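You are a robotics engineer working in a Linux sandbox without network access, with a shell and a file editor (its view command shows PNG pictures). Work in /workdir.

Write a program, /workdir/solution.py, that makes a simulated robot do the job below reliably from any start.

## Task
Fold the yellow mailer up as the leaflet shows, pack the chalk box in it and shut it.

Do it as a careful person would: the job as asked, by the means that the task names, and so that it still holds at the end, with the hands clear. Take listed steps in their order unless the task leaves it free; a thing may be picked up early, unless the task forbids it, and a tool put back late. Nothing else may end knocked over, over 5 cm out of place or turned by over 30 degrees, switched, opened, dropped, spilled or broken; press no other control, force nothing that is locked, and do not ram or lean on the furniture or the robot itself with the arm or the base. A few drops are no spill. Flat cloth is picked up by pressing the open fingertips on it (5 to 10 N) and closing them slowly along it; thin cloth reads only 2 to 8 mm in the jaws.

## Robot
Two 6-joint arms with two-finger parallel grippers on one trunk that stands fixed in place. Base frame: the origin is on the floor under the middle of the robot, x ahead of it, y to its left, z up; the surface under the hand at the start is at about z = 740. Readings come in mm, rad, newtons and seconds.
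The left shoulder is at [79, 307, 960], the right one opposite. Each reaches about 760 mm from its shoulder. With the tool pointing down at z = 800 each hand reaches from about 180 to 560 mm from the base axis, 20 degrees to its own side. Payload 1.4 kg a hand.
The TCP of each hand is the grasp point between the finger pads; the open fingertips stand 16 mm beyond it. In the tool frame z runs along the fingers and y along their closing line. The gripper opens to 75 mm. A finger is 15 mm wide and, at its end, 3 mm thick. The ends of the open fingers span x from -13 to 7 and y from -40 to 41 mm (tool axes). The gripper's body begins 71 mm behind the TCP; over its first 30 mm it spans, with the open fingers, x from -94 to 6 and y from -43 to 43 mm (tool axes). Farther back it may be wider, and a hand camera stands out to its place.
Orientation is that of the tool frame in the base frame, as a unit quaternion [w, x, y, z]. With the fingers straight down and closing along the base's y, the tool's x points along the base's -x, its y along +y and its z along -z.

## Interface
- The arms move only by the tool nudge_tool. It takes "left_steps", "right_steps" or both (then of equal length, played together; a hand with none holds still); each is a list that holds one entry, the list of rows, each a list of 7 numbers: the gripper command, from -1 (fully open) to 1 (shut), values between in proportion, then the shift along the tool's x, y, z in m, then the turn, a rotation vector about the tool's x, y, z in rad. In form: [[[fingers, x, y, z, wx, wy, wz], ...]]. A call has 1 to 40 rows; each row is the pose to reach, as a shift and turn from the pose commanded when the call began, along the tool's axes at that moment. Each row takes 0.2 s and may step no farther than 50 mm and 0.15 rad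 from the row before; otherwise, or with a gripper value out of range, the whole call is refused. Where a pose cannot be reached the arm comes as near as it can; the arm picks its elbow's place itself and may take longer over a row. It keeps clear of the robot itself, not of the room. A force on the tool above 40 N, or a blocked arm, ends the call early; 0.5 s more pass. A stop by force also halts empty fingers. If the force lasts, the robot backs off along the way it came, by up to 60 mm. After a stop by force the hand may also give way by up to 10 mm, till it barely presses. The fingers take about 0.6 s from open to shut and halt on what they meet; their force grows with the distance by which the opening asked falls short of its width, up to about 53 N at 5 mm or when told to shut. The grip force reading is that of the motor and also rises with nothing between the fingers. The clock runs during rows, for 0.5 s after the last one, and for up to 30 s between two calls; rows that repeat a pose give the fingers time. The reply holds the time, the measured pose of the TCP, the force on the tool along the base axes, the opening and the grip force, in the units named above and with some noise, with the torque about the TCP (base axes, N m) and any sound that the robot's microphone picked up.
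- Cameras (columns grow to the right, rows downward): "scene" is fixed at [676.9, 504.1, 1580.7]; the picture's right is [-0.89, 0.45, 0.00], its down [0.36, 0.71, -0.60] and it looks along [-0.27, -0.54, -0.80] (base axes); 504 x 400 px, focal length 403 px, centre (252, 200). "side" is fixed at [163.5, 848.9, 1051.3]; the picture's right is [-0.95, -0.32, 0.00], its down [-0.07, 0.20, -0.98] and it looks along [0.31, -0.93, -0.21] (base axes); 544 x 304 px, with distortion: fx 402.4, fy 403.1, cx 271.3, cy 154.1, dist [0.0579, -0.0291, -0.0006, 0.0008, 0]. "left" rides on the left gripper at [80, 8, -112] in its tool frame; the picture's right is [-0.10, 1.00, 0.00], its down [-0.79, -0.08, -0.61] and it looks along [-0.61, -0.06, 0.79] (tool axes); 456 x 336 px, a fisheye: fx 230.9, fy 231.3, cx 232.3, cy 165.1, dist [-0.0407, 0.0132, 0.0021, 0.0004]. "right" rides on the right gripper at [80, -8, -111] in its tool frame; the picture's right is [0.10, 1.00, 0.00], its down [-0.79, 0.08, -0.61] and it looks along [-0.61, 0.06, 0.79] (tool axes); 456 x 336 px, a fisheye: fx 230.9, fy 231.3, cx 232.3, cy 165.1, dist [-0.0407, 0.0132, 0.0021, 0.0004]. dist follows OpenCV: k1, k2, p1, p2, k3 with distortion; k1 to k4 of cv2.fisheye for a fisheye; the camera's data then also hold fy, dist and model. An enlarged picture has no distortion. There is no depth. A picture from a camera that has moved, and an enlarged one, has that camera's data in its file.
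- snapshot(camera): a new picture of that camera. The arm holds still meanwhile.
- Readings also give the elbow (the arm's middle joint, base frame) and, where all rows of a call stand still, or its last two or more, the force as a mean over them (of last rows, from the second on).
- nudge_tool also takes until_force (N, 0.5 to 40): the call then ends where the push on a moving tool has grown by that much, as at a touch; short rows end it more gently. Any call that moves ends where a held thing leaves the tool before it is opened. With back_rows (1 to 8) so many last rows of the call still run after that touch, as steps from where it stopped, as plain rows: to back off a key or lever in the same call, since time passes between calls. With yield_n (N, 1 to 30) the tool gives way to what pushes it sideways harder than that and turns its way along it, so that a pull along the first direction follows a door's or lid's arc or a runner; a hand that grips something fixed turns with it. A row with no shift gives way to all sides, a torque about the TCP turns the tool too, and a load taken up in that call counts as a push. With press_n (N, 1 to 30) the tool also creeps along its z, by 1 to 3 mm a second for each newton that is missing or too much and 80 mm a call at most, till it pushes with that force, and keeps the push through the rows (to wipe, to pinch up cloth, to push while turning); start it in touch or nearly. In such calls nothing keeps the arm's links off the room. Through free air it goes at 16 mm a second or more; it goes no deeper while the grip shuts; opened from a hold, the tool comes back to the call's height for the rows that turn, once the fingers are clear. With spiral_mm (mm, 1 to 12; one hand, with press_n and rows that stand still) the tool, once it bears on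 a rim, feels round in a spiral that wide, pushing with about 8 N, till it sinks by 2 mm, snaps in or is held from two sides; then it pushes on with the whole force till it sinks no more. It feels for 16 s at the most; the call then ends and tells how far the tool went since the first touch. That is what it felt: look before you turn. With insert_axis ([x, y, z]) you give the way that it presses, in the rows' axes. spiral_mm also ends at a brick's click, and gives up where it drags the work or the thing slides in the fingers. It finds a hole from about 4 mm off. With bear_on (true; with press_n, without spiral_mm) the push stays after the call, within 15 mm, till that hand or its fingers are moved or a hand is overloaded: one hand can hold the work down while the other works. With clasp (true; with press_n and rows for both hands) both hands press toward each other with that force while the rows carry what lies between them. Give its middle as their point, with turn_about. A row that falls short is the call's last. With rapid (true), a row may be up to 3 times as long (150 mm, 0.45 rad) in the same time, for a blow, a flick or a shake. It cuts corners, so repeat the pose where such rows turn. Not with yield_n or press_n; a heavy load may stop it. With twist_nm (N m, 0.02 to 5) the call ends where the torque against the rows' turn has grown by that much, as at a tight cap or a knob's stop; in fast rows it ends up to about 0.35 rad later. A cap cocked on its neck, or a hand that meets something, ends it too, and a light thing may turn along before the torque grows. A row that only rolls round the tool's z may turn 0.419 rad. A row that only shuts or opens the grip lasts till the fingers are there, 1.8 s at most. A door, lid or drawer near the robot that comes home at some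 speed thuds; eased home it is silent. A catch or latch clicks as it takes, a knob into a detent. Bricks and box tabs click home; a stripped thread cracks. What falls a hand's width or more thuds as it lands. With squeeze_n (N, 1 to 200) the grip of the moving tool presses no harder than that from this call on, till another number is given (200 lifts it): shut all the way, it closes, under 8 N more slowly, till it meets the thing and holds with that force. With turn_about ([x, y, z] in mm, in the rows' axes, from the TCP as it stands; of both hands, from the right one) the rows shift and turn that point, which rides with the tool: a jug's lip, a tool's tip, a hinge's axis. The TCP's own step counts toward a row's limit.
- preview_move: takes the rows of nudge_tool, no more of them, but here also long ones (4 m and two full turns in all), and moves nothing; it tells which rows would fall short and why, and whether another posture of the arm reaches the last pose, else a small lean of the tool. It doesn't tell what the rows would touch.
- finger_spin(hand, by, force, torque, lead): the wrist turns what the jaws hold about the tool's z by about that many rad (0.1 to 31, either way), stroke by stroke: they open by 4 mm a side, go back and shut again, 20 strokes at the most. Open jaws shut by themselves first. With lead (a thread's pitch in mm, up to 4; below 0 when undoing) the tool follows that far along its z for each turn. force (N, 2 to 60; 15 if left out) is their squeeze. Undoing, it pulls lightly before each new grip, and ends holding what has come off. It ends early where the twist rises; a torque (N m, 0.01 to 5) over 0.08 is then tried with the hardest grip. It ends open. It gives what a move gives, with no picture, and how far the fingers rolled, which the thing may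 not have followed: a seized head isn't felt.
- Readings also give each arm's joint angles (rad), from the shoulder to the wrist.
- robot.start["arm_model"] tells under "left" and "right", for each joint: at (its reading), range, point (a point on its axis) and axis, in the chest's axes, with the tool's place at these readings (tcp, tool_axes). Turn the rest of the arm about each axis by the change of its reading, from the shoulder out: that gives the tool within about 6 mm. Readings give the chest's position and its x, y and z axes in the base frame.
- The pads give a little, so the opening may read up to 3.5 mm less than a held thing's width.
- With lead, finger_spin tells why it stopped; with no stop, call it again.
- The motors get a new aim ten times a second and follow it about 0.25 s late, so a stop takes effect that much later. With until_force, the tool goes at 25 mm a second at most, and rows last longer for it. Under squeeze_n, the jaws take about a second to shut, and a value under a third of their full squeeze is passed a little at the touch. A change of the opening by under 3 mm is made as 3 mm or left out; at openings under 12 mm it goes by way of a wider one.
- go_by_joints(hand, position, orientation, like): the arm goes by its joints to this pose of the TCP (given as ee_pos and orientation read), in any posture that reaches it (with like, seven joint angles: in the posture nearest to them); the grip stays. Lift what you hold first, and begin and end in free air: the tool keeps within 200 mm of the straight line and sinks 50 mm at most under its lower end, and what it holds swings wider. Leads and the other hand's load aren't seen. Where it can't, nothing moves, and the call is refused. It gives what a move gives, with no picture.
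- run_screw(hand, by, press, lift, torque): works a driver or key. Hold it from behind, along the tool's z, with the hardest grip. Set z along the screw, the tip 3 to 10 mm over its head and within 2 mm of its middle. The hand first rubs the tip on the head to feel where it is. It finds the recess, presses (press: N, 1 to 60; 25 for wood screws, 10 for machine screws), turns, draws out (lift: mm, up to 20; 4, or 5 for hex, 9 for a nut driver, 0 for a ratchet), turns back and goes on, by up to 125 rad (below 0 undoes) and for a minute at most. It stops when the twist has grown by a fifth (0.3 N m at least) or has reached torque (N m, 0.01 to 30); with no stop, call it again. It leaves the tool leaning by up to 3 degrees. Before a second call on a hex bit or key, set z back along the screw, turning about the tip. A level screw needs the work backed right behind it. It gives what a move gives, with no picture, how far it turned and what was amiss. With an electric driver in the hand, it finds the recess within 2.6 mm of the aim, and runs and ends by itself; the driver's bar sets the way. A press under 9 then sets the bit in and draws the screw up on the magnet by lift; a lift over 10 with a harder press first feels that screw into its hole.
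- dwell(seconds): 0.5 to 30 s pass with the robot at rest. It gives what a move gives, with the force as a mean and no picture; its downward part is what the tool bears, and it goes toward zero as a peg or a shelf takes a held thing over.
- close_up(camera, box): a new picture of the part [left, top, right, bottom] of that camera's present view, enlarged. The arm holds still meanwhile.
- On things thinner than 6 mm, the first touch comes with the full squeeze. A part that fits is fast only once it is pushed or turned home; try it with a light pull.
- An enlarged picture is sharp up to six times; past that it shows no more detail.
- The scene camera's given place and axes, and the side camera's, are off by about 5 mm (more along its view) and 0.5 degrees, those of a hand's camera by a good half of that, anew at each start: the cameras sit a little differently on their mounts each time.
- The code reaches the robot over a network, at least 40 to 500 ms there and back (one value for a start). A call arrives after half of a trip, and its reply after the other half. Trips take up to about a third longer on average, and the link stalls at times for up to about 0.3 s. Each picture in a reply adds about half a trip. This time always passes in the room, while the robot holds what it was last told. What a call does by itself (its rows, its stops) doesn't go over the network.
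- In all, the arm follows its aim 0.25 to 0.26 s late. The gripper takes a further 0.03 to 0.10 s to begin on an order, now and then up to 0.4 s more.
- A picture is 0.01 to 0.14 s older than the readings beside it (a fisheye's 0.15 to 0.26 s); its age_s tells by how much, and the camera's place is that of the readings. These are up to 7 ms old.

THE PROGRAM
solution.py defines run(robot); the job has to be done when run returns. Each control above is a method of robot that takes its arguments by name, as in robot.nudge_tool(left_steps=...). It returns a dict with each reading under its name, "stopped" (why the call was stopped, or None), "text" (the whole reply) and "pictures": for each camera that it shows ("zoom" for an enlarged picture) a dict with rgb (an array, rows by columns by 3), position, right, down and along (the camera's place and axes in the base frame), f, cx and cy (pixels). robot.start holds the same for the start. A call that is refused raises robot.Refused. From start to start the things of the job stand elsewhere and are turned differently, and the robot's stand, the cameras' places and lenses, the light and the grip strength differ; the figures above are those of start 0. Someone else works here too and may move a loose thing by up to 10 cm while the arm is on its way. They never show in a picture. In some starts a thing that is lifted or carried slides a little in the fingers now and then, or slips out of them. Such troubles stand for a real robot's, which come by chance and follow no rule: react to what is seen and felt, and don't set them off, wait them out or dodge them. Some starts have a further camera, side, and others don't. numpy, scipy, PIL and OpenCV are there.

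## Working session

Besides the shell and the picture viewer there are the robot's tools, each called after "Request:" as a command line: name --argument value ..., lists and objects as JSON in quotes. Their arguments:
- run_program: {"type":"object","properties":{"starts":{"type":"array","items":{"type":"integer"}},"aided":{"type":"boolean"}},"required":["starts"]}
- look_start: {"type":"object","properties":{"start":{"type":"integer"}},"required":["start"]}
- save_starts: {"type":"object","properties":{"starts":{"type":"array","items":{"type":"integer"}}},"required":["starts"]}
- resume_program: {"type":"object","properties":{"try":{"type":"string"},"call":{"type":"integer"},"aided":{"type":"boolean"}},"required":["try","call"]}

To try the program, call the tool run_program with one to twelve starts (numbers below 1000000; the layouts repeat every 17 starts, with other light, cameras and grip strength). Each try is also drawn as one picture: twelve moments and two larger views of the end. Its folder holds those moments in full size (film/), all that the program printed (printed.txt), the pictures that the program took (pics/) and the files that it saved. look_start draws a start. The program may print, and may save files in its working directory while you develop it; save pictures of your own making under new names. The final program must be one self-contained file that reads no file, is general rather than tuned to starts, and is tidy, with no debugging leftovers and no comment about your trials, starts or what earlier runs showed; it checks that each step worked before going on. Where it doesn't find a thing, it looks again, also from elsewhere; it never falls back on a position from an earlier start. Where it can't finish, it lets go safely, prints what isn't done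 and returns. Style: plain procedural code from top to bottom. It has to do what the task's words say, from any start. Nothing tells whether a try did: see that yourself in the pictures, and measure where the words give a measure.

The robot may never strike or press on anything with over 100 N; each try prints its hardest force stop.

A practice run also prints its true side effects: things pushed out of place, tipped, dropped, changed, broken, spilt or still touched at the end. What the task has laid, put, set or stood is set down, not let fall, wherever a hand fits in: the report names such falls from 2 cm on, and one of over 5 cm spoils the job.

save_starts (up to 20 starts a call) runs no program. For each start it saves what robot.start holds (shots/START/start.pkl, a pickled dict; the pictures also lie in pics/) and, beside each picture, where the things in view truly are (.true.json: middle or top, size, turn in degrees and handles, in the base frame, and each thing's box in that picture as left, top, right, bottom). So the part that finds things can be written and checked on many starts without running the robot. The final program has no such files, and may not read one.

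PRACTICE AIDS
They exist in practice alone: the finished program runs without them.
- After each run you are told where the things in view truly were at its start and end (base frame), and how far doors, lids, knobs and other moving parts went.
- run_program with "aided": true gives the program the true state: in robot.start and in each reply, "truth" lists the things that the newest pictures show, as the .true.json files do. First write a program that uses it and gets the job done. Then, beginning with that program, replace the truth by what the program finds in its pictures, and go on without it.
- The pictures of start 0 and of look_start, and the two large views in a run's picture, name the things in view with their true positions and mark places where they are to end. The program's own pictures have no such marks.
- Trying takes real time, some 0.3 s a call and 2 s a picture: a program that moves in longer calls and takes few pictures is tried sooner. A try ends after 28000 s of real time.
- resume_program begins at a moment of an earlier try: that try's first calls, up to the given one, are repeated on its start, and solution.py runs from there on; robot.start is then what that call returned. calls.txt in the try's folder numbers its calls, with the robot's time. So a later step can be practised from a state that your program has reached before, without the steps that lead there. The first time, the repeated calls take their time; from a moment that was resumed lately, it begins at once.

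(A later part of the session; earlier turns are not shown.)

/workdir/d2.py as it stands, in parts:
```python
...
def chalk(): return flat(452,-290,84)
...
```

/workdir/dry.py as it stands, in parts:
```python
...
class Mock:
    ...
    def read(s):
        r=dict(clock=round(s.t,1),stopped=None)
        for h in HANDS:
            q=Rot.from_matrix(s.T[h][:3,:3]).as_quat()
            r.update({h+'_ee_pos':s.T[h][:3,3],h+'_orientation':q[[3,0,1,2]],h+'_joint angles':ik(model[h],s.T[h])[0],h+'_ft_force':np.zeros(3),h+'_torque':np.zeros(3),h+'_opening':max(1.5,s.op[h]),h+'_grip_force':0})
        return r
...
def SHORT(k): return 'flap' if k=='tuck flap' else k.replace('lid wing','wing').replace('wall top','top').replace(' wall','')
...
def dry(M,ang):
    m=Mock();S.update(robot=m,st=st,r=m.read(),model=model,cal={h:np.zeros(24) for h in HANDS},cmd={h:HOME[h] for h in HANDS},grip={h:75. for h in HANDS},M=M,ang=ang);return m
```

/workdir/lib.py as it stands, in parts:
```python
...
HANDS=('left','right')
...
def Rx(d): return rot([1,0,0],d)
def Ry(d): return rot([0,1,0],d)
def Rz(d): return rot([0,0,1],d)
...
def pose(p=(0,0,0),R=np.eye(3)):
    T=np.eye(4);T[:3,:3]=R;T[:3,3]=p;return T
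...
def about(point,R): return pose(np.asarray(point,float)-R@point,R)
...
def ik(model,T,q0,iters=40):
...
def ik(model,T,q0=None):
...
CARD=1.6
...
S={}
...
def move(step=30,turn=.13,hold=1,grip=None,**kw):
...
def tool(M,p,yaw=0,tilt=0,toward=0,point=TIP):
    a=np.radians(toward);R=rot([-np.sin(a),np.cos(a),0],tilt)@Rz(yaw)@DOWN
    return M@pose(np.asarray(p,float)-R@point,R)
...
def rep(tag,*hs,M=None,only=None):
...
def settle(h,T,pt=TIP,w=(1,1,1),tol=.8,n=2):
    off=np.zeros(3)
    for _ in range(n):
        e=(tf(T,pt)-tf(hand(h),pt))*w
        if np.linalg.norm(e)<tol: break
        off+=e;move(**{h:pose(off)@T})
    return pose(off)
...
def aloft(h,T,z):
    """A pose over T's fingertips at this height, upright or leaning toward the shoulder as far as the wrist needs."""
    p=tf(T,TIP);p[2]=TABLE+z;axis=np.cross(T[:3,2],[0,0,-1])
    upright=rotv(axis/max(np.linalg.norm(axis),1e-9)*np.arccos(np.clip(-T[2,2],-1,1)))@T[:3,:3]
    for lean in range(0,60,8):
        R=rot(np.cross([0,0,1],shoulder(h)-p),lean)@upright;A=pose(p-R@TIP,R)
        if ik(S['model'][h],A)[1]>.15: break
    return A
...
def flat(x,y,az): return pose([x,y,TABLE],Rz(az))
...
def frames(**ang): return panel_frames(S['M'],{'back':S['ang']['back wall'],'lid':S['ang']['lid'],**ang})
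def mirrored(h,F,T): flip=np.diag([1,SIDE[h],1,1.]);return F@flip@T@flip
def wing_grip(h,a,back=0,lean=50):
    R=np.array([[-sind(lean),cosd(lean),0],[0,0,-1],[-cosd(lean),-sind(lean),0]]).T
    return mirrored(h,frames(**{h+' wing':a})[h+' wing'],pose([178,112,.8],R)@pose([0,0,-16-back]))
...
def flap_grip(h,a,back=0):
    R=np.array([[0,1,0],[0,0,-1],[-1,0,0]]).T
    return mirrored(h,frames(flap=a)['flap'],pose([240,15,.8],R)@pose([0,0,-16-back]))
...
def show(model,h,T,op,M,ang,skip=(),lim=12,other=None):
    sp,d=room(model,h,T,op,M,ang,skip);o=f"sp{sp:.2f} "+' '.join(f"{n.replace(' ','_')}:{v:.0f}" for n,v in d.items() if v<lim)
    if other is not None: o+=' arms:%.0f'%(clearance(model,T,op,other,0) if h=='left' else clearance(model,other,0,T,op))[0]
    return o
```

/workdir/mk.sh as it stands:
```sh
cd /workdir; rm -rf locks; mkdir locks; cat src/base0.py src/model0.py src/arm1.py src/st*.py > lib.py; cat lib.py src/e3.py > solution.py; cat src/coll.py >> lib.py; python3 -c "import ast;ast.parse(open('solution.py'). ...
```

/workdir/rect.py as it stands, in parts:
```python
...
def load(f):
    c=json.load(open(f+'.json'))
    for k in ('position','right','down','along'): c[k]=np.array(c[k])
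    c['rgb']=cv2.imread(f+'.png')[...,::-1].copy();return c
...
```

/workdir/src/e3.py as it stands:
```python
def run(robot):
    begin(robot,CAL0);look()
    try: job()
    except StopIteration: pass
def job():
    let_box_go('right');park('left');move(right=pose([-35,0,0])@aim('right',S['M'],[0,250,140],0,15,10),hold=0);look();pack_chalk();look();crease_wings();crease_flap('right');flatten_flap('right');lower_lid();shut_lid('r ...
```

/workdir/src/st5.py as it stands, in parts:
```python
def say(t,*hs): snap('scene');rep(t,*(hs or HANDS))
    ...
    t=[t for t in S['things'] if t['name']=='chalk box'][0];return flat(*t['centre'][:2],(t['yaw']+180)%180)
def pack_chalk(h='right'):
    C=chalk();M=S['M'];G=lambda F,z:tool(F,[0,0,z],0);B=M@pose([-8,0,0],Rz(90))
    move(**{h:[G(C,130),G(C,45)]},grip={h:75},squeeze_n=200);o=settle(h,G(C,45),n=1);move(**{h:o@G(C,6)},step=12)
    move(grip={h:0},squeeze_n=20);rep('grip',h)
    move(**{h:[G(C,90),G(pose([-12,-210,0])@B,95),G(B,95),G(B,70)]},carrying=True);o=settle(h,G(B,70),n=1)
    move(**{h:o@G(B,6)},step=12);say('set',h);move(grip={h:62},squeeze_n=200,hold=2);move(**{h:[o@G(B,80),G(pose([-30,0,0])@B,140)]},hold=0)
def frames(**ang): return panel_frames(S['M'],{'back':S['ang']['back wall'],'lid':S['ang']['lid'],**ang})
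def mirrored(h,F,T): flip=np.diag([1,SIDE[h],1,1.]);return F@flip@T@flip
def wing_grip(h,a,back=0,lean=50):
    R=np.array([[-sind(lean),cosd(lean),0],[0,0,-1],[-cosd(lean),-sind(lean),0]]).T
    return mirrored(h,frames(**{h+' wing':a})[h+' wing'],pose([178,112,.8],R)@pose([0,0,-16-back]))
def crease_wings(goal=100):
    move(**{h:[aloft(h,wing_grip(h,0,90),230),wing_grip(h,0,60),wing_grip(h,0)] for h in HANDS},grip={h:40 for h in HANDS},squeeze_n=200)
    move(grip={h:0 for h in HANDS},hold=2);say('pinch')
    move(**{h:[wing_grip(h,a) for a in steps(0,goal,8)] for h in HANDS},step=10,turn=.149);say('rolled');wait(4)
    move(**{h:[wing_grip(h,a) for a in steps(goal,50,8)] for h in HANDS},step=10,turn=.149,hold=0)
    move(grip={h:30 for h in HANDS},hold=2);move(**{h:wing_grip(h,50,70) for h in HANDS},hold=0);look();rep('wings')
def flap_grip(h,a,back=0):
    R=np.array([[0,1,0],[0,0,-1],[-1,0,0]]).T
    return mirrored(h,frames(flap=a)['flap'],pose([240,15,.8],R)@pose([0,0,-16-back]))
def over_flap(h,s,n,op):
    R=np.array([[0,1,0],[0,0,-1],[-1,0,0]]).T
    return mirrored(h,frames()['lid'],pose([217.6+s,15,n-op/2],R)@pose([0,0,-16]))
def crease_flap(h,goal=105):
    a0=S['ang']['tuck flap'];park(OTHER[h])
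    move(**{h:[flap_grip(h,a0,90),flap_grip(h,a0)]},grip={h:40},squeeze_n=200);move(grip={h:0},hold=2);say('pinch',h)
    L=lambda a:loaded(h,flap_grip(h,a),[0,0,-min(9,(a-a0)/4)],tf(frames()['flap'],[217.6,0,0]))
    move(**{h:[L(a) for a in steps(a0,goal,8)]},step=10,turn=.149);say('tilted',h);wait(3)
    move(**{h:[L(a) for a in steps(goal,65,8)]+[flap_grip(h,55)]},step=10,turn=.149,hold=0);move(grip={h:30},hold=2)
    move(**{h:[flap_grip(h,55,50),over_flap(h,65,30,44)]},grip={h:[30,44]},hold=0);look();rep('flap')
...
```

```bash
cd /workdir && cat dry.py d2.py src/coll.py; cat lg.sh; cat src/e1.py; cat cal1.py cal2.py
```

```text
exec(open('lib.py').read())
import sys
st=pickle.load(open('shots/0/start.pkl','rb'));model=st['arm_model']
GP={}
def cloud(h,T,op):
    k=(h,int(op/8))
    if k not in GP: P=gripper_pts(h,op,5);GP[k]=P[::3]
    q,sp=ik(model[h],T);_,ax,pt=fk(model[h],q,True);W=tf(T,[-44,0,-166.4]);o=unit(pt[4]-W)
    return np.vstack([tf(T,GP[k]),_cyl(W+o*20,W+o*80,31,14),_cyl(pt[3]-ax[3]*35,pt[3]+ax[3]*35,32,14),_cyl(pt[3],W+o*50,25,14)]),sp
def body(A):
    a=A[np.abs(A[:,1])<250];return np.hypot(np.maximum(a[:,0]-140,0),np.maximum(np.maximum(820-a[:,2],a[:,2]-860),0)).min()-15 if len(a) else 99
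WORST={}
class Mock:
    def __init__(s): s.T={h:HOME[h].copy() for h in HANDS};s.op={h:75. for h in HANDS};s.t=0;s.n=0;s.cards=False;s.skip=();s.A={};s.quiet=False
    def read(s):
        r=dict(clock=round(s.t,1),stopped=None)
        for h in HANDS:
            q=Rot.from_matrix(s.T[h][:3,:3]).as_quat()
            r.update({h+'_ee_pos':s.T[h][:3,3],h+'_orientation':q[[3,0,1,2]],h+'_joint angles':ik(model[h],s.T[h])[0],h+'_ft_force':np.zeros(3),h+'_torque':np.zeros(3),h+'_opening':max(1.5,s.op[h]),h+'_grip_force':0})
        return r
    def nudge_tool(s,**kw):
        T0={h:s.T[h].copy() for h in HANDS};R={h:kw[h+'_steps'][0] for h in HANDS if h+'_steps' in kw};n=len(list(R.values())[0]);w={}
        def low(k,v): w[k]=min(w.get(k,1e9),v)
        for i in range(n):
            for h in R: x=R[h][i];s.T[h]=T0[h]@pose(np.array(x[1:4])*1000,rotv(x[4:]));s.op[h]=(1-x[0])*37.5
            if i%2 and i<n-1: continue
            for h in R:
                if s.cards: sp,d=room(model,h,s.T[h],s.op[h],S['M'],{SHORT(k):v for k,v in S['ang'].items()},s.skip,4)
                else: s.A[h],sp=cloud(h,s.T[h],s.op[h]);d=dict(body=body(s.A[h]),far=(600-s.A[h][:,0]+(s.A[h][:,2]-TABLE)*.3).min())
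                low(h[0]+'spare',sp*100)
                for k,v in d.items(): low(h[0]+':'+k,v)
            if not s.cards and len(s.A)==2: low('arms',cKDTree(s.A['left']).query(s.A['right'],distance_upper_bound=80)[0].min())
        s.t+=n*.2+.7;s.n+=1
        bad={k:round(v) for k,v in w.items() if v<(50 if k=='arms' else 8 if 'spare' in k else -99 if 'table' in k else 10 if 'body' in k else 3)}
        f=sys._getframe(2)
        while f.f_code.co_name in('trace','bear','settle'): f=f.f_back
        for k,v in w.items(): WORST[k]=min(WORST.get(k,(1e9,'')),(v,f'{f.f_code.co_name}:{f.f_lineno}'))
        if bad and not s.quiet: print(f'{f.f_code.co_name}:{f.f_lineno}',bad)
        return s.read()
    def dwell(s,seconds): s.t+=seconds;return s.read()
def SHORT(k): return 'flap' if k=='tuck flap' else k.replace('lid wing','wing').replace('wall top','top').replace(' wall','')
def keep(r): pass
def trace(h,path,forces=None,grips=None,fix=None,**k):
    for k,T in enumerate(path): move(**{h:T if forces is None else loaded(h,T,forces[k],tf(T,TIP))},grip=None if grips is None else {h:[grips[k]]},step=40,hold=0)
    S['robot'].T[h]=T;S['cmd'][h]=T;S['r']=S['robot'].read();return np.zeros(6)
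def bear(h,T,force,at=None,off=None,_b=bear):
    _b(h,T,force,at);S['true_'+h]=T
def hand(h,_h=hand):
    T=_h(h);return S.pop('true_'+h) if tf(T,TIP)[2]<TABLE-10 and 'true_'+h in S else T
def rep(*a,**k): pass
def look(): return S['M']
def snap(c): pass
def log(*a): pass
def worst():
    o=' '.join(f'{k}={v:.0f}@{w}' for k,(v,w) in WORST.items() if v<(55 if k=='arms' else 15 if 'spare' in k else 25));WORST.clear();return o
def need(ok,what):
    pass
def dry(M,ang):
    m=Mock();S.update(robot=m,st=st,r=m.read(),model=model,cal={h:np.zeros(24) for h in HANDS},cmd={h:HOME[h] for h in HANDS},grip={h:75. for h in HANDS},M=M,ang=ang);return m
exec(open('dry.py').read());exec(open('src/e3.py').read())
def chalk(): return flat(452,-290,84)
for cards in (False,True):
    ang={'front wall':86.5,'back wall':86.5,'lid':0,'tuck flap':20,**{f'{h} {e}':90 for h in HANDS for e in('front ear','back ear','outer wall','wall top','inner wall')}}
    M=flat(420,0,0);m=dry(M,ang);m.quiet=True;m.cards=cards
    def go(f,*a,skip=(),**k): m.skip=skip;f(*a);ang.update({n.replace('_',' '):v for n,v in k.items()});print(f.__name__,worst())
    W=['left wing','right wing']
    go(pack_chalk,skip=['floor']);go(crease_wings,skip=W,left_lid_wing=57,right_lid_wing=57);go(crease_flap,'right',skip=['flap'],tuck_flap=58);go(flatten_flap,'right',skip=['flap','lid'],tuck_flap=100)
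    go(lower_lid,skip=W+['lid','flap'],lid=58,left_lid_wing=88,right_lid_wing=88);go(shut_lid,'right',skip=PANELS)
from scipy.spatial import cKDTree
def _box(x,y,z,s=5.):
    g=[np.linspace(a,b,max(2,int((b-a)/s)+1)) for a,b in (x,y,z)];P=np.stack(np.meshgrid(*g),-1).reshape(-1,3)
    return P[np.any([np.isclose(P[:,i],v) for i,r in enumerate((x,y,z)) for v in r],0)]
def _cyl(a,b,r,s=6.):
    a=np.array(a,float);b=np.array(b,float);d=unit(b-a);e=unit(np.cross(d,[.3,.5,.8]));f=np.cross(d,e);t=np.linspace(0,6.28,int(6.28*r/s)+2)
    ring=np.outer(np.cos(t),e)+np.outer(np.sin(t),f)
    return np.vstack([p+r*ring for p in np.linspace(a,b,int(np.linalg.norm(b-a)/s)+2)]+[p+k*r*ring for p in (a,b) for k in (.3,.65)])
def finger_pts(op,s=2.):
    out=[]
    for z in np.arange(16,-59,-s):
        x0=np.interp(-z,[-16,0,20,33,42,50],[-6,-20,-38,-55,-72,-97]);th=np.interp(-z,[-16,0,12,20,40,50],[2.5,4.5,6.5,10,18,22])
        for x in np.linspace(x0,5.5,int((5.5-x0)/(s*1.5))+2):
            for sg in (1,-1): out+=[(x,sg*op/2,z),(x,sg*(op/2+th),z)]
    return np.array(out)
def gripper_pts(h,op,s=2.):
    y=8 if h=='left' else -8;w=max(43,op/2+24)
    return np.vstack([finger_pts(op,s),_box((-100,6),(-w,w),(-72,-58)),_box((-92,-2),(-42,42),(-84,-72)),_cyl((-44,0,-84),(-44,0,-195),29),_box((-95,-72),(-15,15),(-108,-84)),_box((-16,75),(y-6,y+6),(-127,-118)),_cyl((87,y-13,-120),(87,y+13,-120),15)])
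def arm_pts(model,h,T,op,s=2.):
    q,sp=ik(model,T);_,ax,pt=fk(model,q,True);W=tf(T,[-44,0,-166.4]);o=unit(pt[4]-W)
    return np.vstack([tf(T,gripper_pts(h,op,s)),_cyl(W+o*20,W+o*80,31),_cyl(pt[3]-ax[3]*35,pt[3]+ax[3]*35,32),_cyl(pt[3],W+o*50,25),_cyl(pt[2],pt[3],34,9)]),q,sp
def clearance(model,TL,opL,TR,opR):
    A,ql,sl=arm_pts(model['left'],'left',TL,opL,4);B,qr,sr=arm_pts(model['right'],'right',TR,opR,4)
    d,i=cKDTree(A).query(B);k=d.argmin()
    return d[k],tf(inv(TL),A[i[k]]),tf(inv(TR),B[k]),sl,sr,min(A[:,2].min(),B[:,2].min())-TABLE
def panel_cloud(n,s=2.):
    p=PANELS[n]
    if 'cloud' not in p:
        o=p['outline'];g=np.stack(np.meshgrid(np.arange(o[:,0].min(),o[:,0].max()+.1,s),np.arange(o[:,1].min(),o[:,1].max()+.1,s)),-1).reshape(-1,2)
        g=g[[cv2.pointPolygonTest(o.astype('f4'),(float(a),float(b)),False)>=0 for a,b in g]];p['cloud']=cKDTree(lift(np.vstack([g,outline_samples(o,2)[0]]),.8))
    return p['cloud']
def room(model,h,T,op,M,ang,skip=(),s=2.5):
    A,q,sp=arm_pts(model[h],h,T,op,s);F=panel_frames(M,ang);near=np.vstack([A[:1],A[np.linalg.norm(A-M[:3,3],axis=1)<300]])
    d={n:panel_cloud(n).query(tf(inv(F[n]),near),distance_upper_bound=25)[0].min()-.8 for n in PANELS if n not in skip}
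    a=A[np.abs(A[:,1])<250];d['body']=np.hypot(np.maximum(a[:,0]-140,0),np.maximum(np.maximum(820-a[:,2],a[:,2]-860),0)).min()-15 if len(a) else 99
    d['table']=A[:,2].min()-TABLE
    return sp,d
def show(model,h,T,op,M,ang,skip=(),lim=12,other=None):
    sp,d=room(model,h,T,op,M,ang,skip);o=f"sp{sp:.2f} "+' '.join(f"{n.replace(' ','_')}:{v:.0f}" for n,v in d.items() if v<lim)
    if other is not None: o+=' arms:%.0f'%(clearance(model,T,op,other,0) if h=='left' else clearance(model,other,0,T,op))[0]
    return o
cd /workdir; n=$(ls runs|tail -1|cut -c1-3); for d in runs/${n}_*; do echo $d; cut -c1-190 $d/log.txt | tail -n ${1:-200}; done; date
def run(robot):
    st=robot.start;M=truth_mailer(st['truth']);data=[]
    cmd={h:read_pose(st,h) for h in HANDS};q={h:st[h+'_joint angles'] for h in HANDS}
    def go(h,T,g):
        D=inv(cmd[h])@T;d=D[:3,3];w=logR(D[:3,:3])
        n=int(max(np.linalg.norm(d)/30,np.linalg.norm(w)/0.12,1))+1
        rows=[[g,*(d*k/n/1000),*(w*k/n)] for k in list(range(1,n+1))+[n]*2]
        r=robot.nudge_tool(**{h+'_steps':[[list(map(float,x)) for x in rows]]})
        cmd[h]=T;q[h]=r[h+'_joint angles']
        if any('reach' in k for k in r): print('short',h);cmd[h]=read_pose(r,h)
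        return r
    rng=np.random.default_rng(1)
    home={h:pose([300,330*s,980],DOWN) for h,s in (('left',1),('right',-1))}
    for h in HANDS: go(h,home[h],1)
    for h,s in (('left',1),('right',-1)):
        k=0
        while k<14:
            p=tf(M,[rng.uniform(-40,160),rng.uniform(-60,140)*s,rng.uniform(60,220)])
            R=Rz(rng.uniform(-100,30)*s)@Rx(rng.uniform(-30,30))@Ry(rng.uniform(-35,15))@DOWN
            T=pose(p,R);qq,e=ik(st['arm_model'][h],T,q[h])
            if e>1 or abs(qq[6])>1.9 or abs(qq[4])>1.45 or tf(T,[90,0,-120])[0]<200: continue
            k+=1;r=go(h,T,1 if k%2 else -1);s2=robot.snapshot(camera=h)
            data.append(dict(h=h,cmd=T,r=r,s=s2))
        go(h,home[h],1)
    pickle.dump(dict(M=M,st=st,data=data),open('cal.pkl','wb'))
exec(open('src/base0.py').read());exec(open('src/model0.py').read())
import sys
def flat_outline():
    pts=[];out=[]
    polys=[p['outline'].astype('f4') for p in PANELS.values()]
    for p in PANELS.values():
        for a,o in zip(p['pts'],p['out']):
            if all(cv2.pointPolygonTest(Q,tuple(map(float,a+o*d)),False)<0 for Q in polys for d in (1,3.5,6)): pts.append(a);out.append(o)
    for su in (1,-1):
        for sv in (1,-1):
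            a,t=outline_samples(np.array(mirror([(17.6,88.4),(41,88.4),(41,92),(17.6,92)],su,sv)))
    return np.array(pts),np.array(out)
OP,ON=flat_outline()
def fit_cam(c,M,C0):
    Y=cv2.GaussianBlur(yellowness(c['rgb']),(0,0),.8);g=cv2.GaussianBlur(c['rgb'].astype('f4').mean(2),(0,0),.8)
    P=tf(M,lift(OP,CARD));Pn=tf(M,lift(OP+ON,CARD));C=C0.copy();x=np.zeros(6)
    def Cx(x): return C0@pose(x[:3],rotv(x[3:]/200))
    for rng in (30,20,12,8,5,3,3):
        uv,ok=project(c,tf(inv(C),P));un,_=project(c,tf(inv(C),Pn));n=un-uv;n/=np.linalg.norm(n,axis=1)[:,None]
        ut,_=project(c,tf(inv(C),tf(M,lift(OP+np.c_[-ON[:,1],ON[:,0]],CARD))));t=ut-uv;t/=np.linalg.norm(t,axis=1)[:,None]
        n2=np.c_[t[:,1],-t[:,0]];n=n2*np.sign((n2*n).sum(1))[:,None]
        s=np.arange(-rng-3,rng+3.01,.5);L=uv[:,None]+s[None,:,None]*n[:,None]
        prof=sample(Y,L);gp=sample(g,L);d=prof[:,:-2]-prof[:,2:];d[:,:5]=0;d[:,-5:]=0
        k=d.argmax(1);i=np.arange(len(k));kk=np.clip(k,1,d.shape[1]-2)
        a,b,e=d[i,kk-1],d[i,kk],d[i,kk+1];off=s[kk+1]+.5*np.clip(.5*(a-e)/(a-2*b+e-1e-6),-1,1)
        yi=prof[i,np.clip(kk-5,0,None)];yo=prof[i,np.clip(kk+7,0,len(s)-1)];go=gp[i,np.clip(kk+7,0,len(s)-1)];gi=gp[i,np.clip(kk-5,0,None)]
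        good=ok&(yi>.3*gi)&(yo<.25*go)&(go>.6*gi)
        tgt=uv+off[:,None]*n
        def res(x):
            u,_=project(c,tf(inv(Cx(x)),P[good]));return np.r_[((u-tgt[good])*n[good]).sum(1),x*(.15 if rng>10 else .02)]
        r=least_squares(res,x,loss='cauchy',f_scale=max(.5,rng/6));x=r.x;C=Cx(x)
    rr=r.fun[:-6];cov=np.linalg.inv(r.jac.T@r.jac)*.3**2
    return C,good.sum(),np.median(np.abs(rr)),np.median(rr),cov
if __name__=='__main__':
  for f in sys.argv[1:]:
    D=pickle.load(open(f,'rb'));M=D['M'];ims=[]
    for d in D['data']:
        h=d['h'];c=d['s']['pictures'][h];C0=cam_pose(c);C,n,e,b,cov=fit_cam(c,M,C0)
        Tr=read_pose(d['r'],h);X=inv(Tr)@C0;Tt=C@inv(X);d['true']=Tt;d['X']=X;d['cov']=cov;d['C']=C
        print(h[0],n,'%.2f %.2f'%(e,b),'dp',Tt[:3,3]-Tr[:3,3],'dw',np.degrees(logR(Tt[:3,:3]@Tr[:3,:3].T)),'sd',np.sqrt(np.diag(cov))[:3],'| cmd err',Tr[:3,3]-d['cmd'][:3,3],np.degrees(logR(Tr[:3,:3]@d['cmd'][:3,:3].T)))
        ims.append(draw_model(c,C,M,{},1))
    pickle.dump(D,open(f.replace('.pkl','_fit.pkl'),'wb'))
    cv2.imwrite('pics/m1.png',np.vstack([np.hstack(ims[i:i+3]) for i in (0,3,14)])[...,::-1])
exec(open('src/base0.py').read())
def grav(model,q):
    T,ax,pt=fk(model,q,True)
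    coms=[(pt[1]+pt[2])/2,(pt[2]+pt[3])/2,(pt[3]+pt[4])/2,(pt[4]+pt[5])/2,tf(T,[-40,0,-85])];m=[1.47,.98,.47,.4,.65]
    tau=np.zeros(6)
    for k,(c,mm) in enumerate(zip(coms,m)):
        for j in range(k+2): tau[j]+=ax[j]@np.cross(c-pt[j],[0,0,-9.81*mm])/1000
    return tau
for f in ('runs/005_start0/cal_fit.pkl','runs/005_start9/cal_fit.pkl'):
  D=pickle.load(open(f,'rb'))
  for h in HANDS:
    model=D['st']['arm_model'][h];dd=[d for d in D['data'] if d['h']==h]
    Q=np.array([d['r'][h+'_joint angles'] for d in dd]);G=np.array([grav(model,q) for q in Q])
    S=np.sign(np.diff(np.vstack([D['st'][h+'_joint angles'],Q]),axis=0))[:,JI]
    print(f[5:15],h,'fk err',np.round(np.abs([fk(model,q)[:3,3]-d['r'][h+'_ee_pos'] for q,d in zip(Q,dd)]).max(),2),'G range',G.min(0),G.max(0))
    for mode in ('off','off+g','off+g+sgn','off+g+back','off+g+base'):
        def pred(x,i):
            q=Q[i];dq=x[:6]+('g' in mode.split('+'))*x[12:18]*G[i]+('back' in mode)*x[18:24]*S[i]+('sgn' in mode)*x[18:24]*np.tanh(G[i]/.05)
            q2=q.copy();q2[JI]+=np.radians(dq)
            B=about([60,300 if h=='left' else -300,920],rotv(np.radians(x[21:24])))@pose(x[18:21]) if 'base' in mode else np.eye(4)
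            return B@fk(model,q2)@inv(fk(model,q))@read_pose(dd[i]['r'],h)@dd[i]['X']@pose(x[6:9],rotv(np.radians(x[9:12])))
        def errs(x):
            o=[]
            for i,d in enumerate(dd):
                E=inv(d['C'])@pred(x,i);o.append(np.r_[E[:3,3],logR(E[:3,:3])*200])
            return np.array(o)
        Ls=[np.linalg.inv(np.linalg.cholesky(d['cov']+np.eye(6)*.2**2)) for d in dd]
        def res(x):
            return np.r_[np.concatenate([L@e for L,e in zip(Ls,errs(x))]),x[:6]/3,x[6:9]/3,x[9:12]/.4,x[12:18]/.5,x[18:]/(.5 if 'base' not in mode else np.array([3,3,3,.5,.5,.5]))]
        r=least_squares(res,np.zeros(24));x=r.x
        tipe=[tf(pred(x,i)@inv(d['X']),[0,0,16])-tf(d['true'],[0,0,16]) for i,d in enumerate(dd)]
        print('  ',mode,'cost %.0f'%r.cost,'tip rms',np.sqrt(np.mean(np.square(tipe),0)),'off',x[:6],'cam',x[6:12],'g',np.round(x[12:18],2).tolist(),'b',np.round(x[18:],2).tolist())
```

```bash
cd /workdir && ls runs/047_start0 runs/047_start0/film; ls start0/pics; cat start0/pics/000_scene.true.json 2>/dev/null | head -c 1500; ls shots/0 shots/0/pics
```

```text
runs/047_start0:
calls.txt
film
film.png
hist.pkl
log.txt
pics
printed.txt
solution.py

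runs/047_start0/film:
00_465s.png
01_489s.png
02_502s.png
03_507s.png
04_512s.png
05_536s.png
06_551s.png
07_557s.png
08_569s.png
09_574s.png
10_586s.png
11_592s.png
000_left.json
000_left.png
000_right.json
000_right.png
000_scene.json
000_scene.png
000_side.json
000_side.png
shots/0:
pics
start.pkl

shots/0/pics:
000_left.json
000_left.png
000_left.true.json
000_right.json
000_right.png
000_right.true.json
000_scene.json
000_scene.png
000_scene.true.json
000_side.json
000_side.png
000_side.true.json
```

View /workdir/runs/047_start0/film.png

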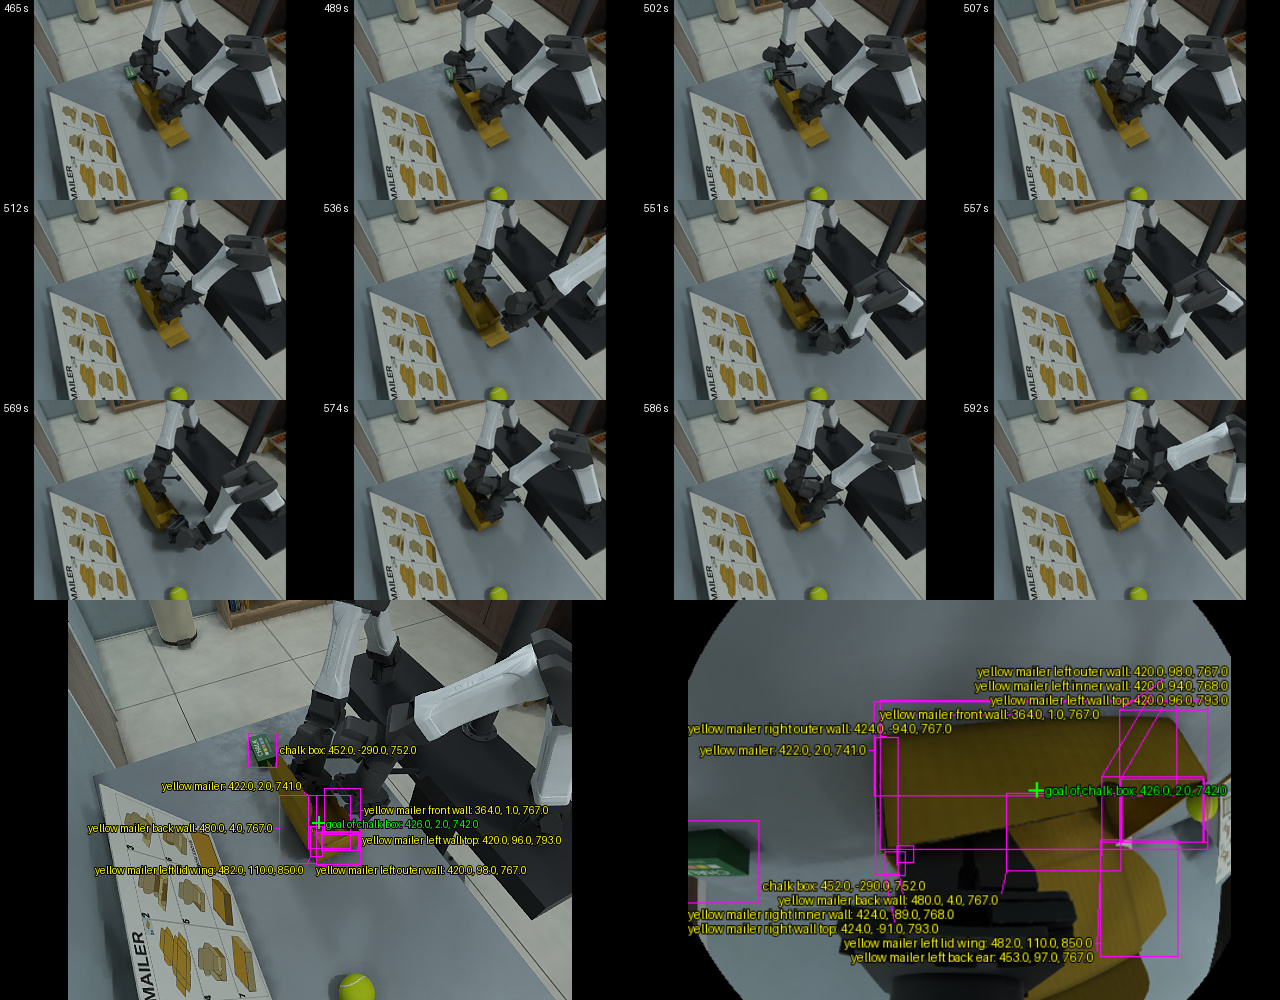

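```bash
cd /workdir && python3 -c "
import json
for t in json.load(open('shots/0/pics/000_scene.true.json')) if isinstance(json.load(open('shots/0/pics/000_scene.true.json')),list) else json.load(open('shots/0/pics/000_scene.true.json'))['things']: print(t)
" | cut -c1-330
```

```text
{'name': 'yellow mailer', 'centre': [360.0, -37.0, 741.0], 'size': [191.0, 112.0, 2.0], 'yaw': -73.0, 'tilt': 0, 'foot_top_z': [740.0, 742.0], 'box': [224, 172, 307, 240]}
{'name': 'chalk box', 'centre': [449.0, -312.0, 752.0], 'size': [100.0, 52.0, 24.0], 'yaw': -96.0, 'tilt': 0, 'foot_top_z': [740.0, 764.0], 'box': [178, 128, 206, 161]}
{'name': 'yellow mailer inside', 'top': [363.0, -36.0, 742.0], 'size': [152.0, 86.0], 'yaw': -73.0}
{'name': 'yellow mailer right front ear', 'centre': [318.0, -173.0, 741.0], 'handles': [[327.0, -191.0, 741.0]], 'moves': 'turns', 'axis': [-0.95, -0.3, 0.0], 'pivot': [309.0, -151.0, 741.0], 'now': -0.0, 'shut_open': [90.0, 0.0], 'box': [243, 157, 267, 172]}
{'name': 'bed knob', 'centre': [284.0, 565.0, 753.0], 'size': [26.0, 26.0, 25.0], 'yaw': 90.0, 'tilt': 0, 'foot_top_z': [740.0, 765.0]}
{'name': 'yellow mailer right inner wall', 'centre': [413.0, -207.0, 741.0], 'handles': [[418.0, -224.0, 741.0]], 'moves': 'turns', 'axis': [-0.95, -0.3, 0.0], 'pivot': [405.0, -183.0, 741.0], 'now': 0.0, 'shut_open': [90.0, 0.0], 'box': [199, 153, 239, 182]}
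{'name': 'yellow mailer right wall top', 'centre': [404.0, -180.0, 741.0], 'moves': 'turns', 'axis': [-0.95, -0.3, 0.0], 'pivot': [404.0, -178.0, 741.0], 'now': 0.0, 'shut_open': [90.0, 0.0], 'box': [210, 162, 240, 183]}
{'name': 'yellow mailer right outer wall', 'centre': [396.0, -153.0, 741.0], 'moves': 'turns', 'axis': [-0.95, -0.3, 0.0], 'pivot': [388.0, -128.0, 741.0], 'now': 0.0, 'shut_open': [90.0, 0.0], 'box': [211, 162, 254, 195]}
{'name': 'bed knob', 'centre': [324.0, 615.0, 753.0], 'size': [26.0, 26.0, 25.0], 'yaw': 90.0, 'tilt': 0, 'foot_top_z': [740.0, 765.0]}
{'name': 'yellow mailer front wall', 'centre': [282.0, -61.0, 741.0], 'moves': 'turns', 'axis': [-0.3, 0.95, 0.0], 'pivot': [306.0, -53.0, 741.0], 'now': 0.0, 'shut_open': [90.0, 0.0], 'box': [255, 163, 320, 213]}
{'name': 'tennis ball', 'centre': [537.0, 387.0, 773.0], 'size': [66.0, 66.0, 66.0], 'yaw': 82.0, 'tilt': 0, 'foot_top_z': [740.0, 806.0], 'box': [271, 374, 307, 400]}
{'name': 'yellow mailer right back ear', 'centre': [471.0, -125.0, 741.0], 'handles': [[474.0, -145.0, 741.0]], 'moves': 'turns', 'axis': [-0.95, -0.3, 0.0], 'pivot': [466.0, -101.0, 741.0], 'now': 0.0, 'shut_open': [90.0, 0.0], 'box': [202, 186, 224, 206]}
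{'name': 'crown board', 'centre': [474.0, 575.0, 744.0], 'size': [48.0, 196.0, 9.0], 'yaw': -89.0, 'tilt': 0, 'foot_top_z': [740.0, 749.0]}
{'name': 'shelf divider', 'centre': [314.0, 690.0, 767.0], 'size': [44.0, 10.0, 54.0], 'yaw': -85.0, 'tilt': 0, 'foot_top_z': [740.0, 793.0]}
{'name': 'yellow mailer back wall', 'centre': [438.0, -12.0, 741.0], 'moves': 'turns', 'axis': [0.3, -0.95, 0.0], 'pivot': [413.0, -20.0, 741.0], 'now': -0.0, 'shut_open': [90.0, 0.0], 'box': [209, 195, 276, 252]}
{'name': 'yellow mailer left inner wall', 'centre': [307.0, 133.0, 741.0], 'handles': [[301.0, 150.0, 741.0]], 'moves': 'turns', 'axis': [0.95, 0.3, 0.0], 'pivot': [314.0, 109.0, 741.0], 'now': 0.0, 'shut_open': [90.0, 0.0], 'box': [295, 227, 339, 267]}
```

```bash
cd /workdir && sed -i "s/in('trace','bear','settle')/in('trace','bear','settle','move','play')/" dry.py && sh mk.sh && cat > d3.py <<'E'
exec(open('dry.py').read())
ang={'front wall':86.5,'back wall':86.5,'lid':0,'tuck flap':20}
m=dry(flat(420,0,0),ang)
print(np.array(model['right']['range']).round(2).T)
for h in HANDS[1:]:
  for fl in (0,180):
    for a in (20,50,80,105):
        T=flap_grip(h,a)@pose(R=Rz(fl));q,sp=ik(model[h],T);print(h,fl,a,T[:3,3],q,round(sp,2))
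E
python3 d3.py
```

```text
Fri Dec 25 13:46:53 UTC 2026
[[-2.6 -1.5  0.   0.  -1.5  0.  -2.1]
 [ 3.   2.1  0.   3.   1.5  3.1  2.1]]
right 0 20 [475.  -15.  938.9] [ 0.7  0.9  0.   0.7  1.3  1.8 -0.9] 0.22
right 0 50 [458.  -15.  928.5] [ 0.9  0.5  0.   1.6  0.4  2.2 -0.9] 0.95
right 0 80 [448.5 -15.  911.1] [ 1.   0.6  0.   2.1 -0.7  2.5 -1.2] 0.61
right 0 105 [448.2 -15.  894.4] [ 1.   1.1  0.   2.  -1.9  2.5 -1.9] -0.33
right 180 20 [475.  -15.  938.9] [0.6 0.6 0.  1.2 1.1 1.7 2.1] -0.07
right 180 50 [458.  -15.  928.5] [0.7 0.3 0.  2.  0.2 2.1 2.1] -0.05
right 180 80 [448.5 -15.  911.1] [ 0.8  0.5  0.   2.4 -1.   2.4  1.8] 0.25
right 180 105 [448.2 -15.  894.4] [ 0.8  1.   0.   2.3 -2.1  2.4  1.4] -0.52
```

```bash
cd /workdir && cat > d3.py <<'E'
exec(open('dry.py').read())
ang={'front wall':86.5,'back wall':86.5,'lid':0,'tuck flap':20}
m=dry(flat(420,0,0),ang);h='right'
def R_(lean,fl): return np.array([[0,1,0],[0,0,-1],[-1,0,0]]).T@Ry(lean)@Rz(fl)
for fl in (0,180):
  for lean in (-20,0,20,35,50):
    o=[]
    for a in (20,50,80,95,110,125):
        T=mirrored(h,frames(flap=a)['flap'],pose([240,25,.8],R_(lean,fl))@pose([0,0,-16]));q,sp=ik(model[h],T);o.append(round(sp,2))
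    p=[]
    for s,n,op in ((65,30,44),(28,28,44),(-28,6,12)):
        T=mirrored(h,frames()['lid'],pose([217.6+s,25,n-op/2],R_(lean,fl))@pose([0,0,-16]));p.append(round(ik(model[h],T)[1],2))
    print(fl,lean,np.array(o).round(2).tolist(),np.array(p).round(2).tolist(),T[:3,2])
E
python3 d3.py
```

```text
0 -20 [0.69, 0.99, 0.47, -0.11, -0.54, -0.78] [-2.22, -2.08, 0.19] [-0.1  0.3 -0.9]
0 0 [0.27, 0.96, 0.62, 0.05, -0.5, -0.77] [-2.57, -2.43, -2.28] [-0.1  0.  -1. ]
0 20 [-2.27, 0.6, 0.28, 0.19, -0.62, -0.8] [-2.89, -2.77, -2.65] [-0.1 -0.3 -0.9]
0 35 [-2.61, -2.1, 0.16, -2.21, -2.05, -2.22] [-3.11, -3.01, -2.91] [-0.1 -0.6 -0.8]
0 50 [-2.94, -2.63, -2.63, -2.74, -2.73, -2.77] [-3.28, -3.21, -3.16] [-0.  -0.8 -0.6]
180 -20 [0.07, 0.14, 0.33, -0.22, -0.62, -0.86] [0.05, 0.09, 0.09] [-0.1  0.3 -0.9]
180 0 [-0.05, -0.03, 0.26, -0.17, -0.69, -0.96] [-2.22, -2.08, 0.0] [-0.1  0.  -1. ]
180 20 [-0.24, -0.35, -0.07, -0.07, -0.86, -1.1] [-2.59, -2.45, -2.29] [-0.1 -0.3 -0.9]
180 35 [-2.22, -0.72, -1.08, -1.39, -1.85, -1.93] [-2.86, -2.73, -2.59] [-0.1 -0.6 -0.8]
180 50 [-2.58, -2.08, -0.77, -2.03, -2.1, -2.23] [-3.11, -3.0, -2.89] [-0.  -0.8 -0.6]
```

```bash
cd /workdir && sed -i 's/for lean in (-20,0,20,35,50)/for lean in (-25,-35,-45,-55,-65,-80)/' d3.py && python3 d3.py
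```

```text
0 -25 [0.77, 0.96, 0.41, -0.14, -0.55, -0.78] [-2.13, -0.0, 0.32] [-0.1  0.4 -0.9]
0 -35 [0.93, 0.89, 0.32, -0.19, -0.56, -0.77] [0.09, 0.31, 0.52] [-0.1  0.6 -0.8]
0 -45 [0.95, 0.82, 0.25, -0.21, -0.55, -0.75] [0.36, 0.52, 0.71] [-0.   0.7 -0.7]
0 -55 [0.76, 0.78, 0.21, -0.2, -0.5, -0.69] [0.59, 0.63, 0.63] [-0.   0.8 -0.6]
0 -65 [0.57, 0.72, 0.19, -0.15, -0.42, -0.6] [0.47, 0.47, 0.47] [-0.   0.9 -0.4]
0 -80 [0.31, 0.39, 0.18, -0.04, -0.22, -0.35] [0.25, 0.25, 0.25] [-0.   1.  -0.2]
180 -25 [0.09, 0.16, 0.3, -0.21, -0.6, -0.83] [0.1, 0.1, 0.1] [-0.1  0.4 -0.9]
180 -35 [0.12, 0.21, 0.27, -0.18, -0.53, -0.76] [0.12, 0.12, 0.12] [-0.1  0.6 -0.8]
180 -45 [0.14, 0.23, 0.27, -0.12, -0.43, -0.66] [0.12, 0.12, 0.12] [-0.   0.7 -0.7]
180 -55 [0.12, 0.23, 0.29, -0.03, -0.31, -0.53] [0.09, 0.09, 0.09] [-0.   0.8 -0.6]
180 -65 [0.07, 0.21, 0.33, 0.06, -0.18, -0.38] [0.01, 0.01, 0.01] [-0.   0.9 -0.4]
180 -80 [-0.22, 0.07, 0.35, 0.22, 0.07, -0.07] [-0.42, -0.42, -0.42] [-0.   1.  -0.2]
```

```bash
cd /workdir && cat > d3.py <<'E'
exec(open('dry.py').read())
ang={'front wall':86.5,'back wall':86.5,'lid':0,'tuck flap':20,**{f'{h} {e}':90 for h in HANDS for e in('front ear','back ear','outer wall','wall top','inner wall')}}
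m=dry(flat(420,0,0),ang);h='right'
def R_(lean,fl): return np.array([[0,1,0],[0,0,-1],[-1,0,0]]).T@Ry(lean)@Rz(fl)
ang['lid']=-8
for v in (25,-20,-55):
  for lean in (0,-15,-30):
    o=[]
    for a in (20,50,80,95,105,115):
        T=mirrored(h,frames(flap=a)['flap'],pose([240,v,.8],R_(lean,0))@pose([0,0,-16]));q,sp=ik(model[h],T);o.append(round(sp,2))
    print(v,lean,np.array(o).round(2).tolist())
ang['lid']=0
for lean in (25,35,50,65):
  for a in (0,40,70,85,100,115):
    A={SHORT(k):v for k,v in ang.items()};A.update({'left wing':a,'right wing':a})
    print(lean,a,show(model,'right',wing_grip('right',a,0,lean),1.6,S['M'],A,['right wing'],8,wing_grip('left',a,0,lean)))
E
python3 d3.py
```

```text
25 0 [-2.16, 0.94, 0.72, 0.44, -0.01, -0.37]
25 -15 [0.26, 1.04, 0.81, 0.26, -0.11, -0.41]
25 -30 [0.58, 0.96, 0.67, 0.13, -0.2, -0.45]
-20 0 [-2.38, 0.81, 0.66, 0.55, 0.1, -0.27]
-20 -15 [-2.07, 1.1, 0.84, 0.37, -0.0, -0.3]
-20 -30 [0.53, 1.02, 0.73, 0.22, -0.09, -0.34]
-55 0 [-2.58, 0.67, 0.63, 0.51, 0.19, -0.18]
-55 -15 [-2.23, 1.07, 0.87, 0.45, 0.09, -0.21]
-55 -30 [0.45, 1.06, 0.79, 0.3, 0.0, -0.24]
25 0 sp0.42 lid:8 flap:4 arms:105
25 40 sp0.81 lid:7 flap:-0 arms:66
25 70 sp0.86 lid:7 flap:-0 arms:70
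25 85 sp0.82 lid:7 flap:-0 arms:58
25 100 sp0.72 lid:6 flap:-1 arms:21
25 115 sp0.57 lid:3 flap:-0 arms:1
35 0 sp0.53  arms:143
35 40 sp1.08 flap:4 arms:97
35 70 sp1.16 flap:-0 arms:84
35 85 sp1.09 flap:0 arms:64
35 100 sp0.95 flap:-0 arms:8
35 115 sp0.74 flap:-0 arms:0
50 0 sp0.66  arms:203
50 40 sp0.98  arms:146
50 70 sp0.89  arms:106
50 85 sp0.97  arms:76
50 100 sp0.96 flap:6 arms:1
50 115 sp0.80 flap:-0 arms:0
65 0 sp0.41  arms:219
65 40 sp0.72  arms:195
65 70 sp0.62  arms:128
65 85 sp0.70  arms:94
65 100 sp0.76  arms:2
65 115 sp0.54  arms:1
```

```bash
cd /workdir && python3 - <<'E'
s=open('src/st5.py').read()
s=s.replace("def wing_grip(h,a,back=0,lean=50)","def wing_grip(h,a,back=0,lean=55)").replace("def crease_wings(goal=100)","def crease_wings(goal=88)")
s=s.replace("""def flap_grip(h,a,back=0):
    R=np.array([[0,1,0],[0,0,-1],[-1,0,0]]).T
    return mirrored(h,frames(flap=a)['flap'],pose([240,15,.8],R)@pose([0,0,-16-back]))
def over_flap(h,s,n,op):
    R=np.array([[0,1,0],[0,0,-1],[-1,0,0]]).T
""","""def flap_grip(h,a,back=0):
    R=np.array([[0,1,0],[0,0,-1],[-1,0,0]]).T@Ry(np.interp(a,[20,80],[-25,-25]))
    return mirrored(h,frames(flap=a,lid=S['ang']['lid']-np.interp(a,[30,80],[0,8]))['flap'],pose([238,0,.8],R)@pose([0,0,-16-back]))
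def over_flap(h,s,n,op):
    R=np.array([[0,1,0],[0,0,-1],[-1,0,0]]).T@Ry(-42)
""").replace("crease_flap(h,goal=105)","crease_flap(h,goal=98)").replace("pose([217.6+s,15,n-op/2],R)","pose([217.6+s,0,n-op/2],R)")
s=s.replace("[flap_grip(h,a0,90),flap_grip(h,a0)]","[aloft(h,flap_grip(h,a0,50),260),flap_grip(h,a0,45),flap_grip(h,a0)]")
s=s.replace("G=lambda F,z:tool(F,[0,0,z],0);B=M@pose([-8,0,0],Rz(90))","G=lambda F,z:tool(F,[0,0,z],0,8,90);B=M@pose([-6,0,0],Rz(90))")
open('src/st5.py','w').write(s)
E
sh mk.sh; python3 d2.py
```

```text
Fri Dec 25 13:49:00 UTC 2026
pack_chalk 
crease_wings 
crease_flap 
flatten_flap 
lower_lid 
shut_lid 
pack_chalk r:front=1@pack_chalk:469 r:lid=22@pack_chalk:469 r:flap=9@pack_chalk:469 r:left front ear=13@pack_chalk:469 r:left outer=13@pack_chalk:469 r:left top=11@pack_chalk:469 r:left inner=11@pack_chalk:469 r:left wing=22@pack_chalk:469 r:table=0@pack_chalk:466
crease_wings l:lid=20@crease_wings:478 l:flap=17@crease_wings:478 r:lid=20@crease_wings:478 r:flap=17@crease_wings:478
crease_flap r:front=2@crease_flap:491 r:back=23@crease_flap:491 r:lid=11@crease_flap:492 r:right top=24@crease_flap:491 r:right inner=24@crease_flap:491
flatten_flap r:right wing=9@flatten_flap:497
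lower_lid l:left front ear=15@lower_lid:511 l:left outer=13@lower_lid:511 l:left top=13@lower_lid:511 l:left inner=13@lower_lid:511 r:right front ear=15@lower_lid:511 r:right outer=13@lower_lid:511 r:right top=13@lower_lid:511 r:right inner=13@lower_lid:511
shut_lid r:table=7@shut_lid:519
```

```bash
cd /workdir && cat > d3.py <<'E'
exec(open('dry.py').read())
ang={'front wall':86.5,'back wall':86.5,'lid':0,'tuck flap':20,**{f'{h} {e}':90 for h in HANDS for e in('front ear','back ear','outer wall','wall top','inner wall')}}
m=dry(flat(420,0,0),ang);h='right';A={SHORT(k):v for k,v in ang.items()};M=S['M']
for side in (0,15,30):
 for u in (0,-5):
  for z in (6,40,80,110):
    for op in (62,):
        T=tool(M@pose([u,0,0],Rz(90)),[0,0,z],0,side,180);print(side,u,z,op,show(model,h,T,op,M,A,['floor'],20))
E
python3 d3.py
```

```text
0 0 6 62 sp0.50 front:12 back:12 lid:0 flap:-0 left_front_ear:18 left_back_ear:18 left_outer:18 left_top:15 left_inner:15 left_wing:4 table:6
0 0 40 62 sp0.41 lid:7 flap:0 left_wing:7
0 0 80 62 sp0.28 lid:10 flap:8 left_wing:10
0 0 110 62 sp0.17 lid:16 flap:-0
0 -5 6 62 sp0.52 front:8 back:17 lid:1 flap:-0 left_front_ear:18 left_back_ear:18 left_outer:18 left_top:15 left_inner:15 left_wing:5 table:6
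0 -5 40 62 sp0.43 front:18 lid:12 flap:1 left_wing:12
0 -5 80 62 sp0.30 lid:15 flap:13 left_wing:15
0 -5 110 62 sp0.19 flap:4
15 0 6 62 sp0.85 front:11 back:11 lid:5 flap:-0 left_wing:11 table:5
15 0 40 62 sp0.75 lid:7 flap:1 left_wing:13
15 0 80 62 sp0.63 lid:9 flap:2
15 0 110 62 sp0.53 lid:15 flap:-0
15 -5 6 62 sp0.86 front:7 back:16 lid:10 flap:-0 left_wing:15 table:5
15 -5 40 62 sp0.77 front:18 lid:12 flap:2 left_wing:17
15 -5 80 62 sp0.64 lid:14 flap:6
15 -5 110 62 sp0.54 lid:20 flap:2
30 0 6 62 sp1.11 front:8 back:8 lid:4 flap:-0 table:3
30 0 40 62 sp1.05 lid:6 flap:1
30 0 80 62 sp0.92 lid:9 flap:-1
30 0 110 62 sp0.82 lid:13 flap:-0
30 -5 6 62 sp1.11 front:4 back:13 lid:9 flap:-0 table:3
30 -5 40 62 sp1.06 front:17 lid:11 flap:3
30 -5 80 62 sp0.94 lid:14 flap:2
30 -5 110 62 sp0.84 lid:17 flap:2
```

```bash
cd /workdir && python3 - <<'E'
s=open('src/st5.py').read()
a=s.index("def pack_chalk");b=s.index("def frames")
s=s[:a]+'''def pack_chalk(h='right'):
    C=chalk();M=S['M'];G=lambda F,z:tool(F,[0,0,z],0,15,180);B=M@pose([3,0,CARD],Rz(90));P=lambda z:G(B@pose([0,0,z])@about([0,26,0],Rx(-9)),7)
    B=B@pose([0,0,0]);P=lambda z:G(B@pose([0,max(0,z-50)*.3,z])@about([0,26,0],Rx(-9)),7)
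    move(**{h:[G(C,130),G(C,45)]},grip={h:75},squeeze_n=200);o=settle(h,G(C,45),n=1);move(**{h:o@G(C,7)},step=12)
    move(grip={h:0},squeeze_n=20);rep('grip',h)
    move(**{h:[G(C,90),pose(M[:3,:3]@[0,-210,0])@P(85),P(85),P(62)]},carrying=True);o=settle(h,P(62),n=1)
    move(**{h:[o@P(50),o@P(-1)]},step=12);say('set',h);move(grip={h:60},squeeze_n=200,hold=2);move(**{h:[o@P(50),P(130)]},hold=0)
'''+s[b:]
open('src/st5.py','w').write(s)
E
sh mk.sh; python3 d2.py
```

```text
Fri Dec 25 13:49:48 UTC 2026
pack_chalk 
crease_wings 
crease_flap 
flatten_flap 
lower_lid 
shut_lid 
pack_chalk r:front=6@pack_chalk:470 r:back=21@pack_chalk:470 r:lid=17@pack_chalk:470 r:flap=1@pack_chalk:470 r:table=5@pack_chalk:470
crease_wings l:lid=20@crease_wings:479 l:flap=17@crease_wings:479 r:lid=20@crease_wings:479 r:flap=17@crease_wings:477
crease_flap r:front=2@crease_flap:492 r:back=23@crease_flap:492 r:lid=11@crease_flap:493 r:right top=24@crease_flap:492 r:right inner=24@crease_flap:492
flatten_flap r:right wing=9@flatten_flap:498
lower_lid l:left front ear=15@lower_lid:512 l:left outer=13@lower_lid:512 l:left top=13@lower_lid:512 l:left inner=13@lower_lid:512 r:right front ear=15@lower_lid:512 r:right outer=13@lower_lid:512 r:right top=13@lower_lid:512 r:right inner=13@lower_lid:512
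shut_lid r:table=7@shut_lid:520
```

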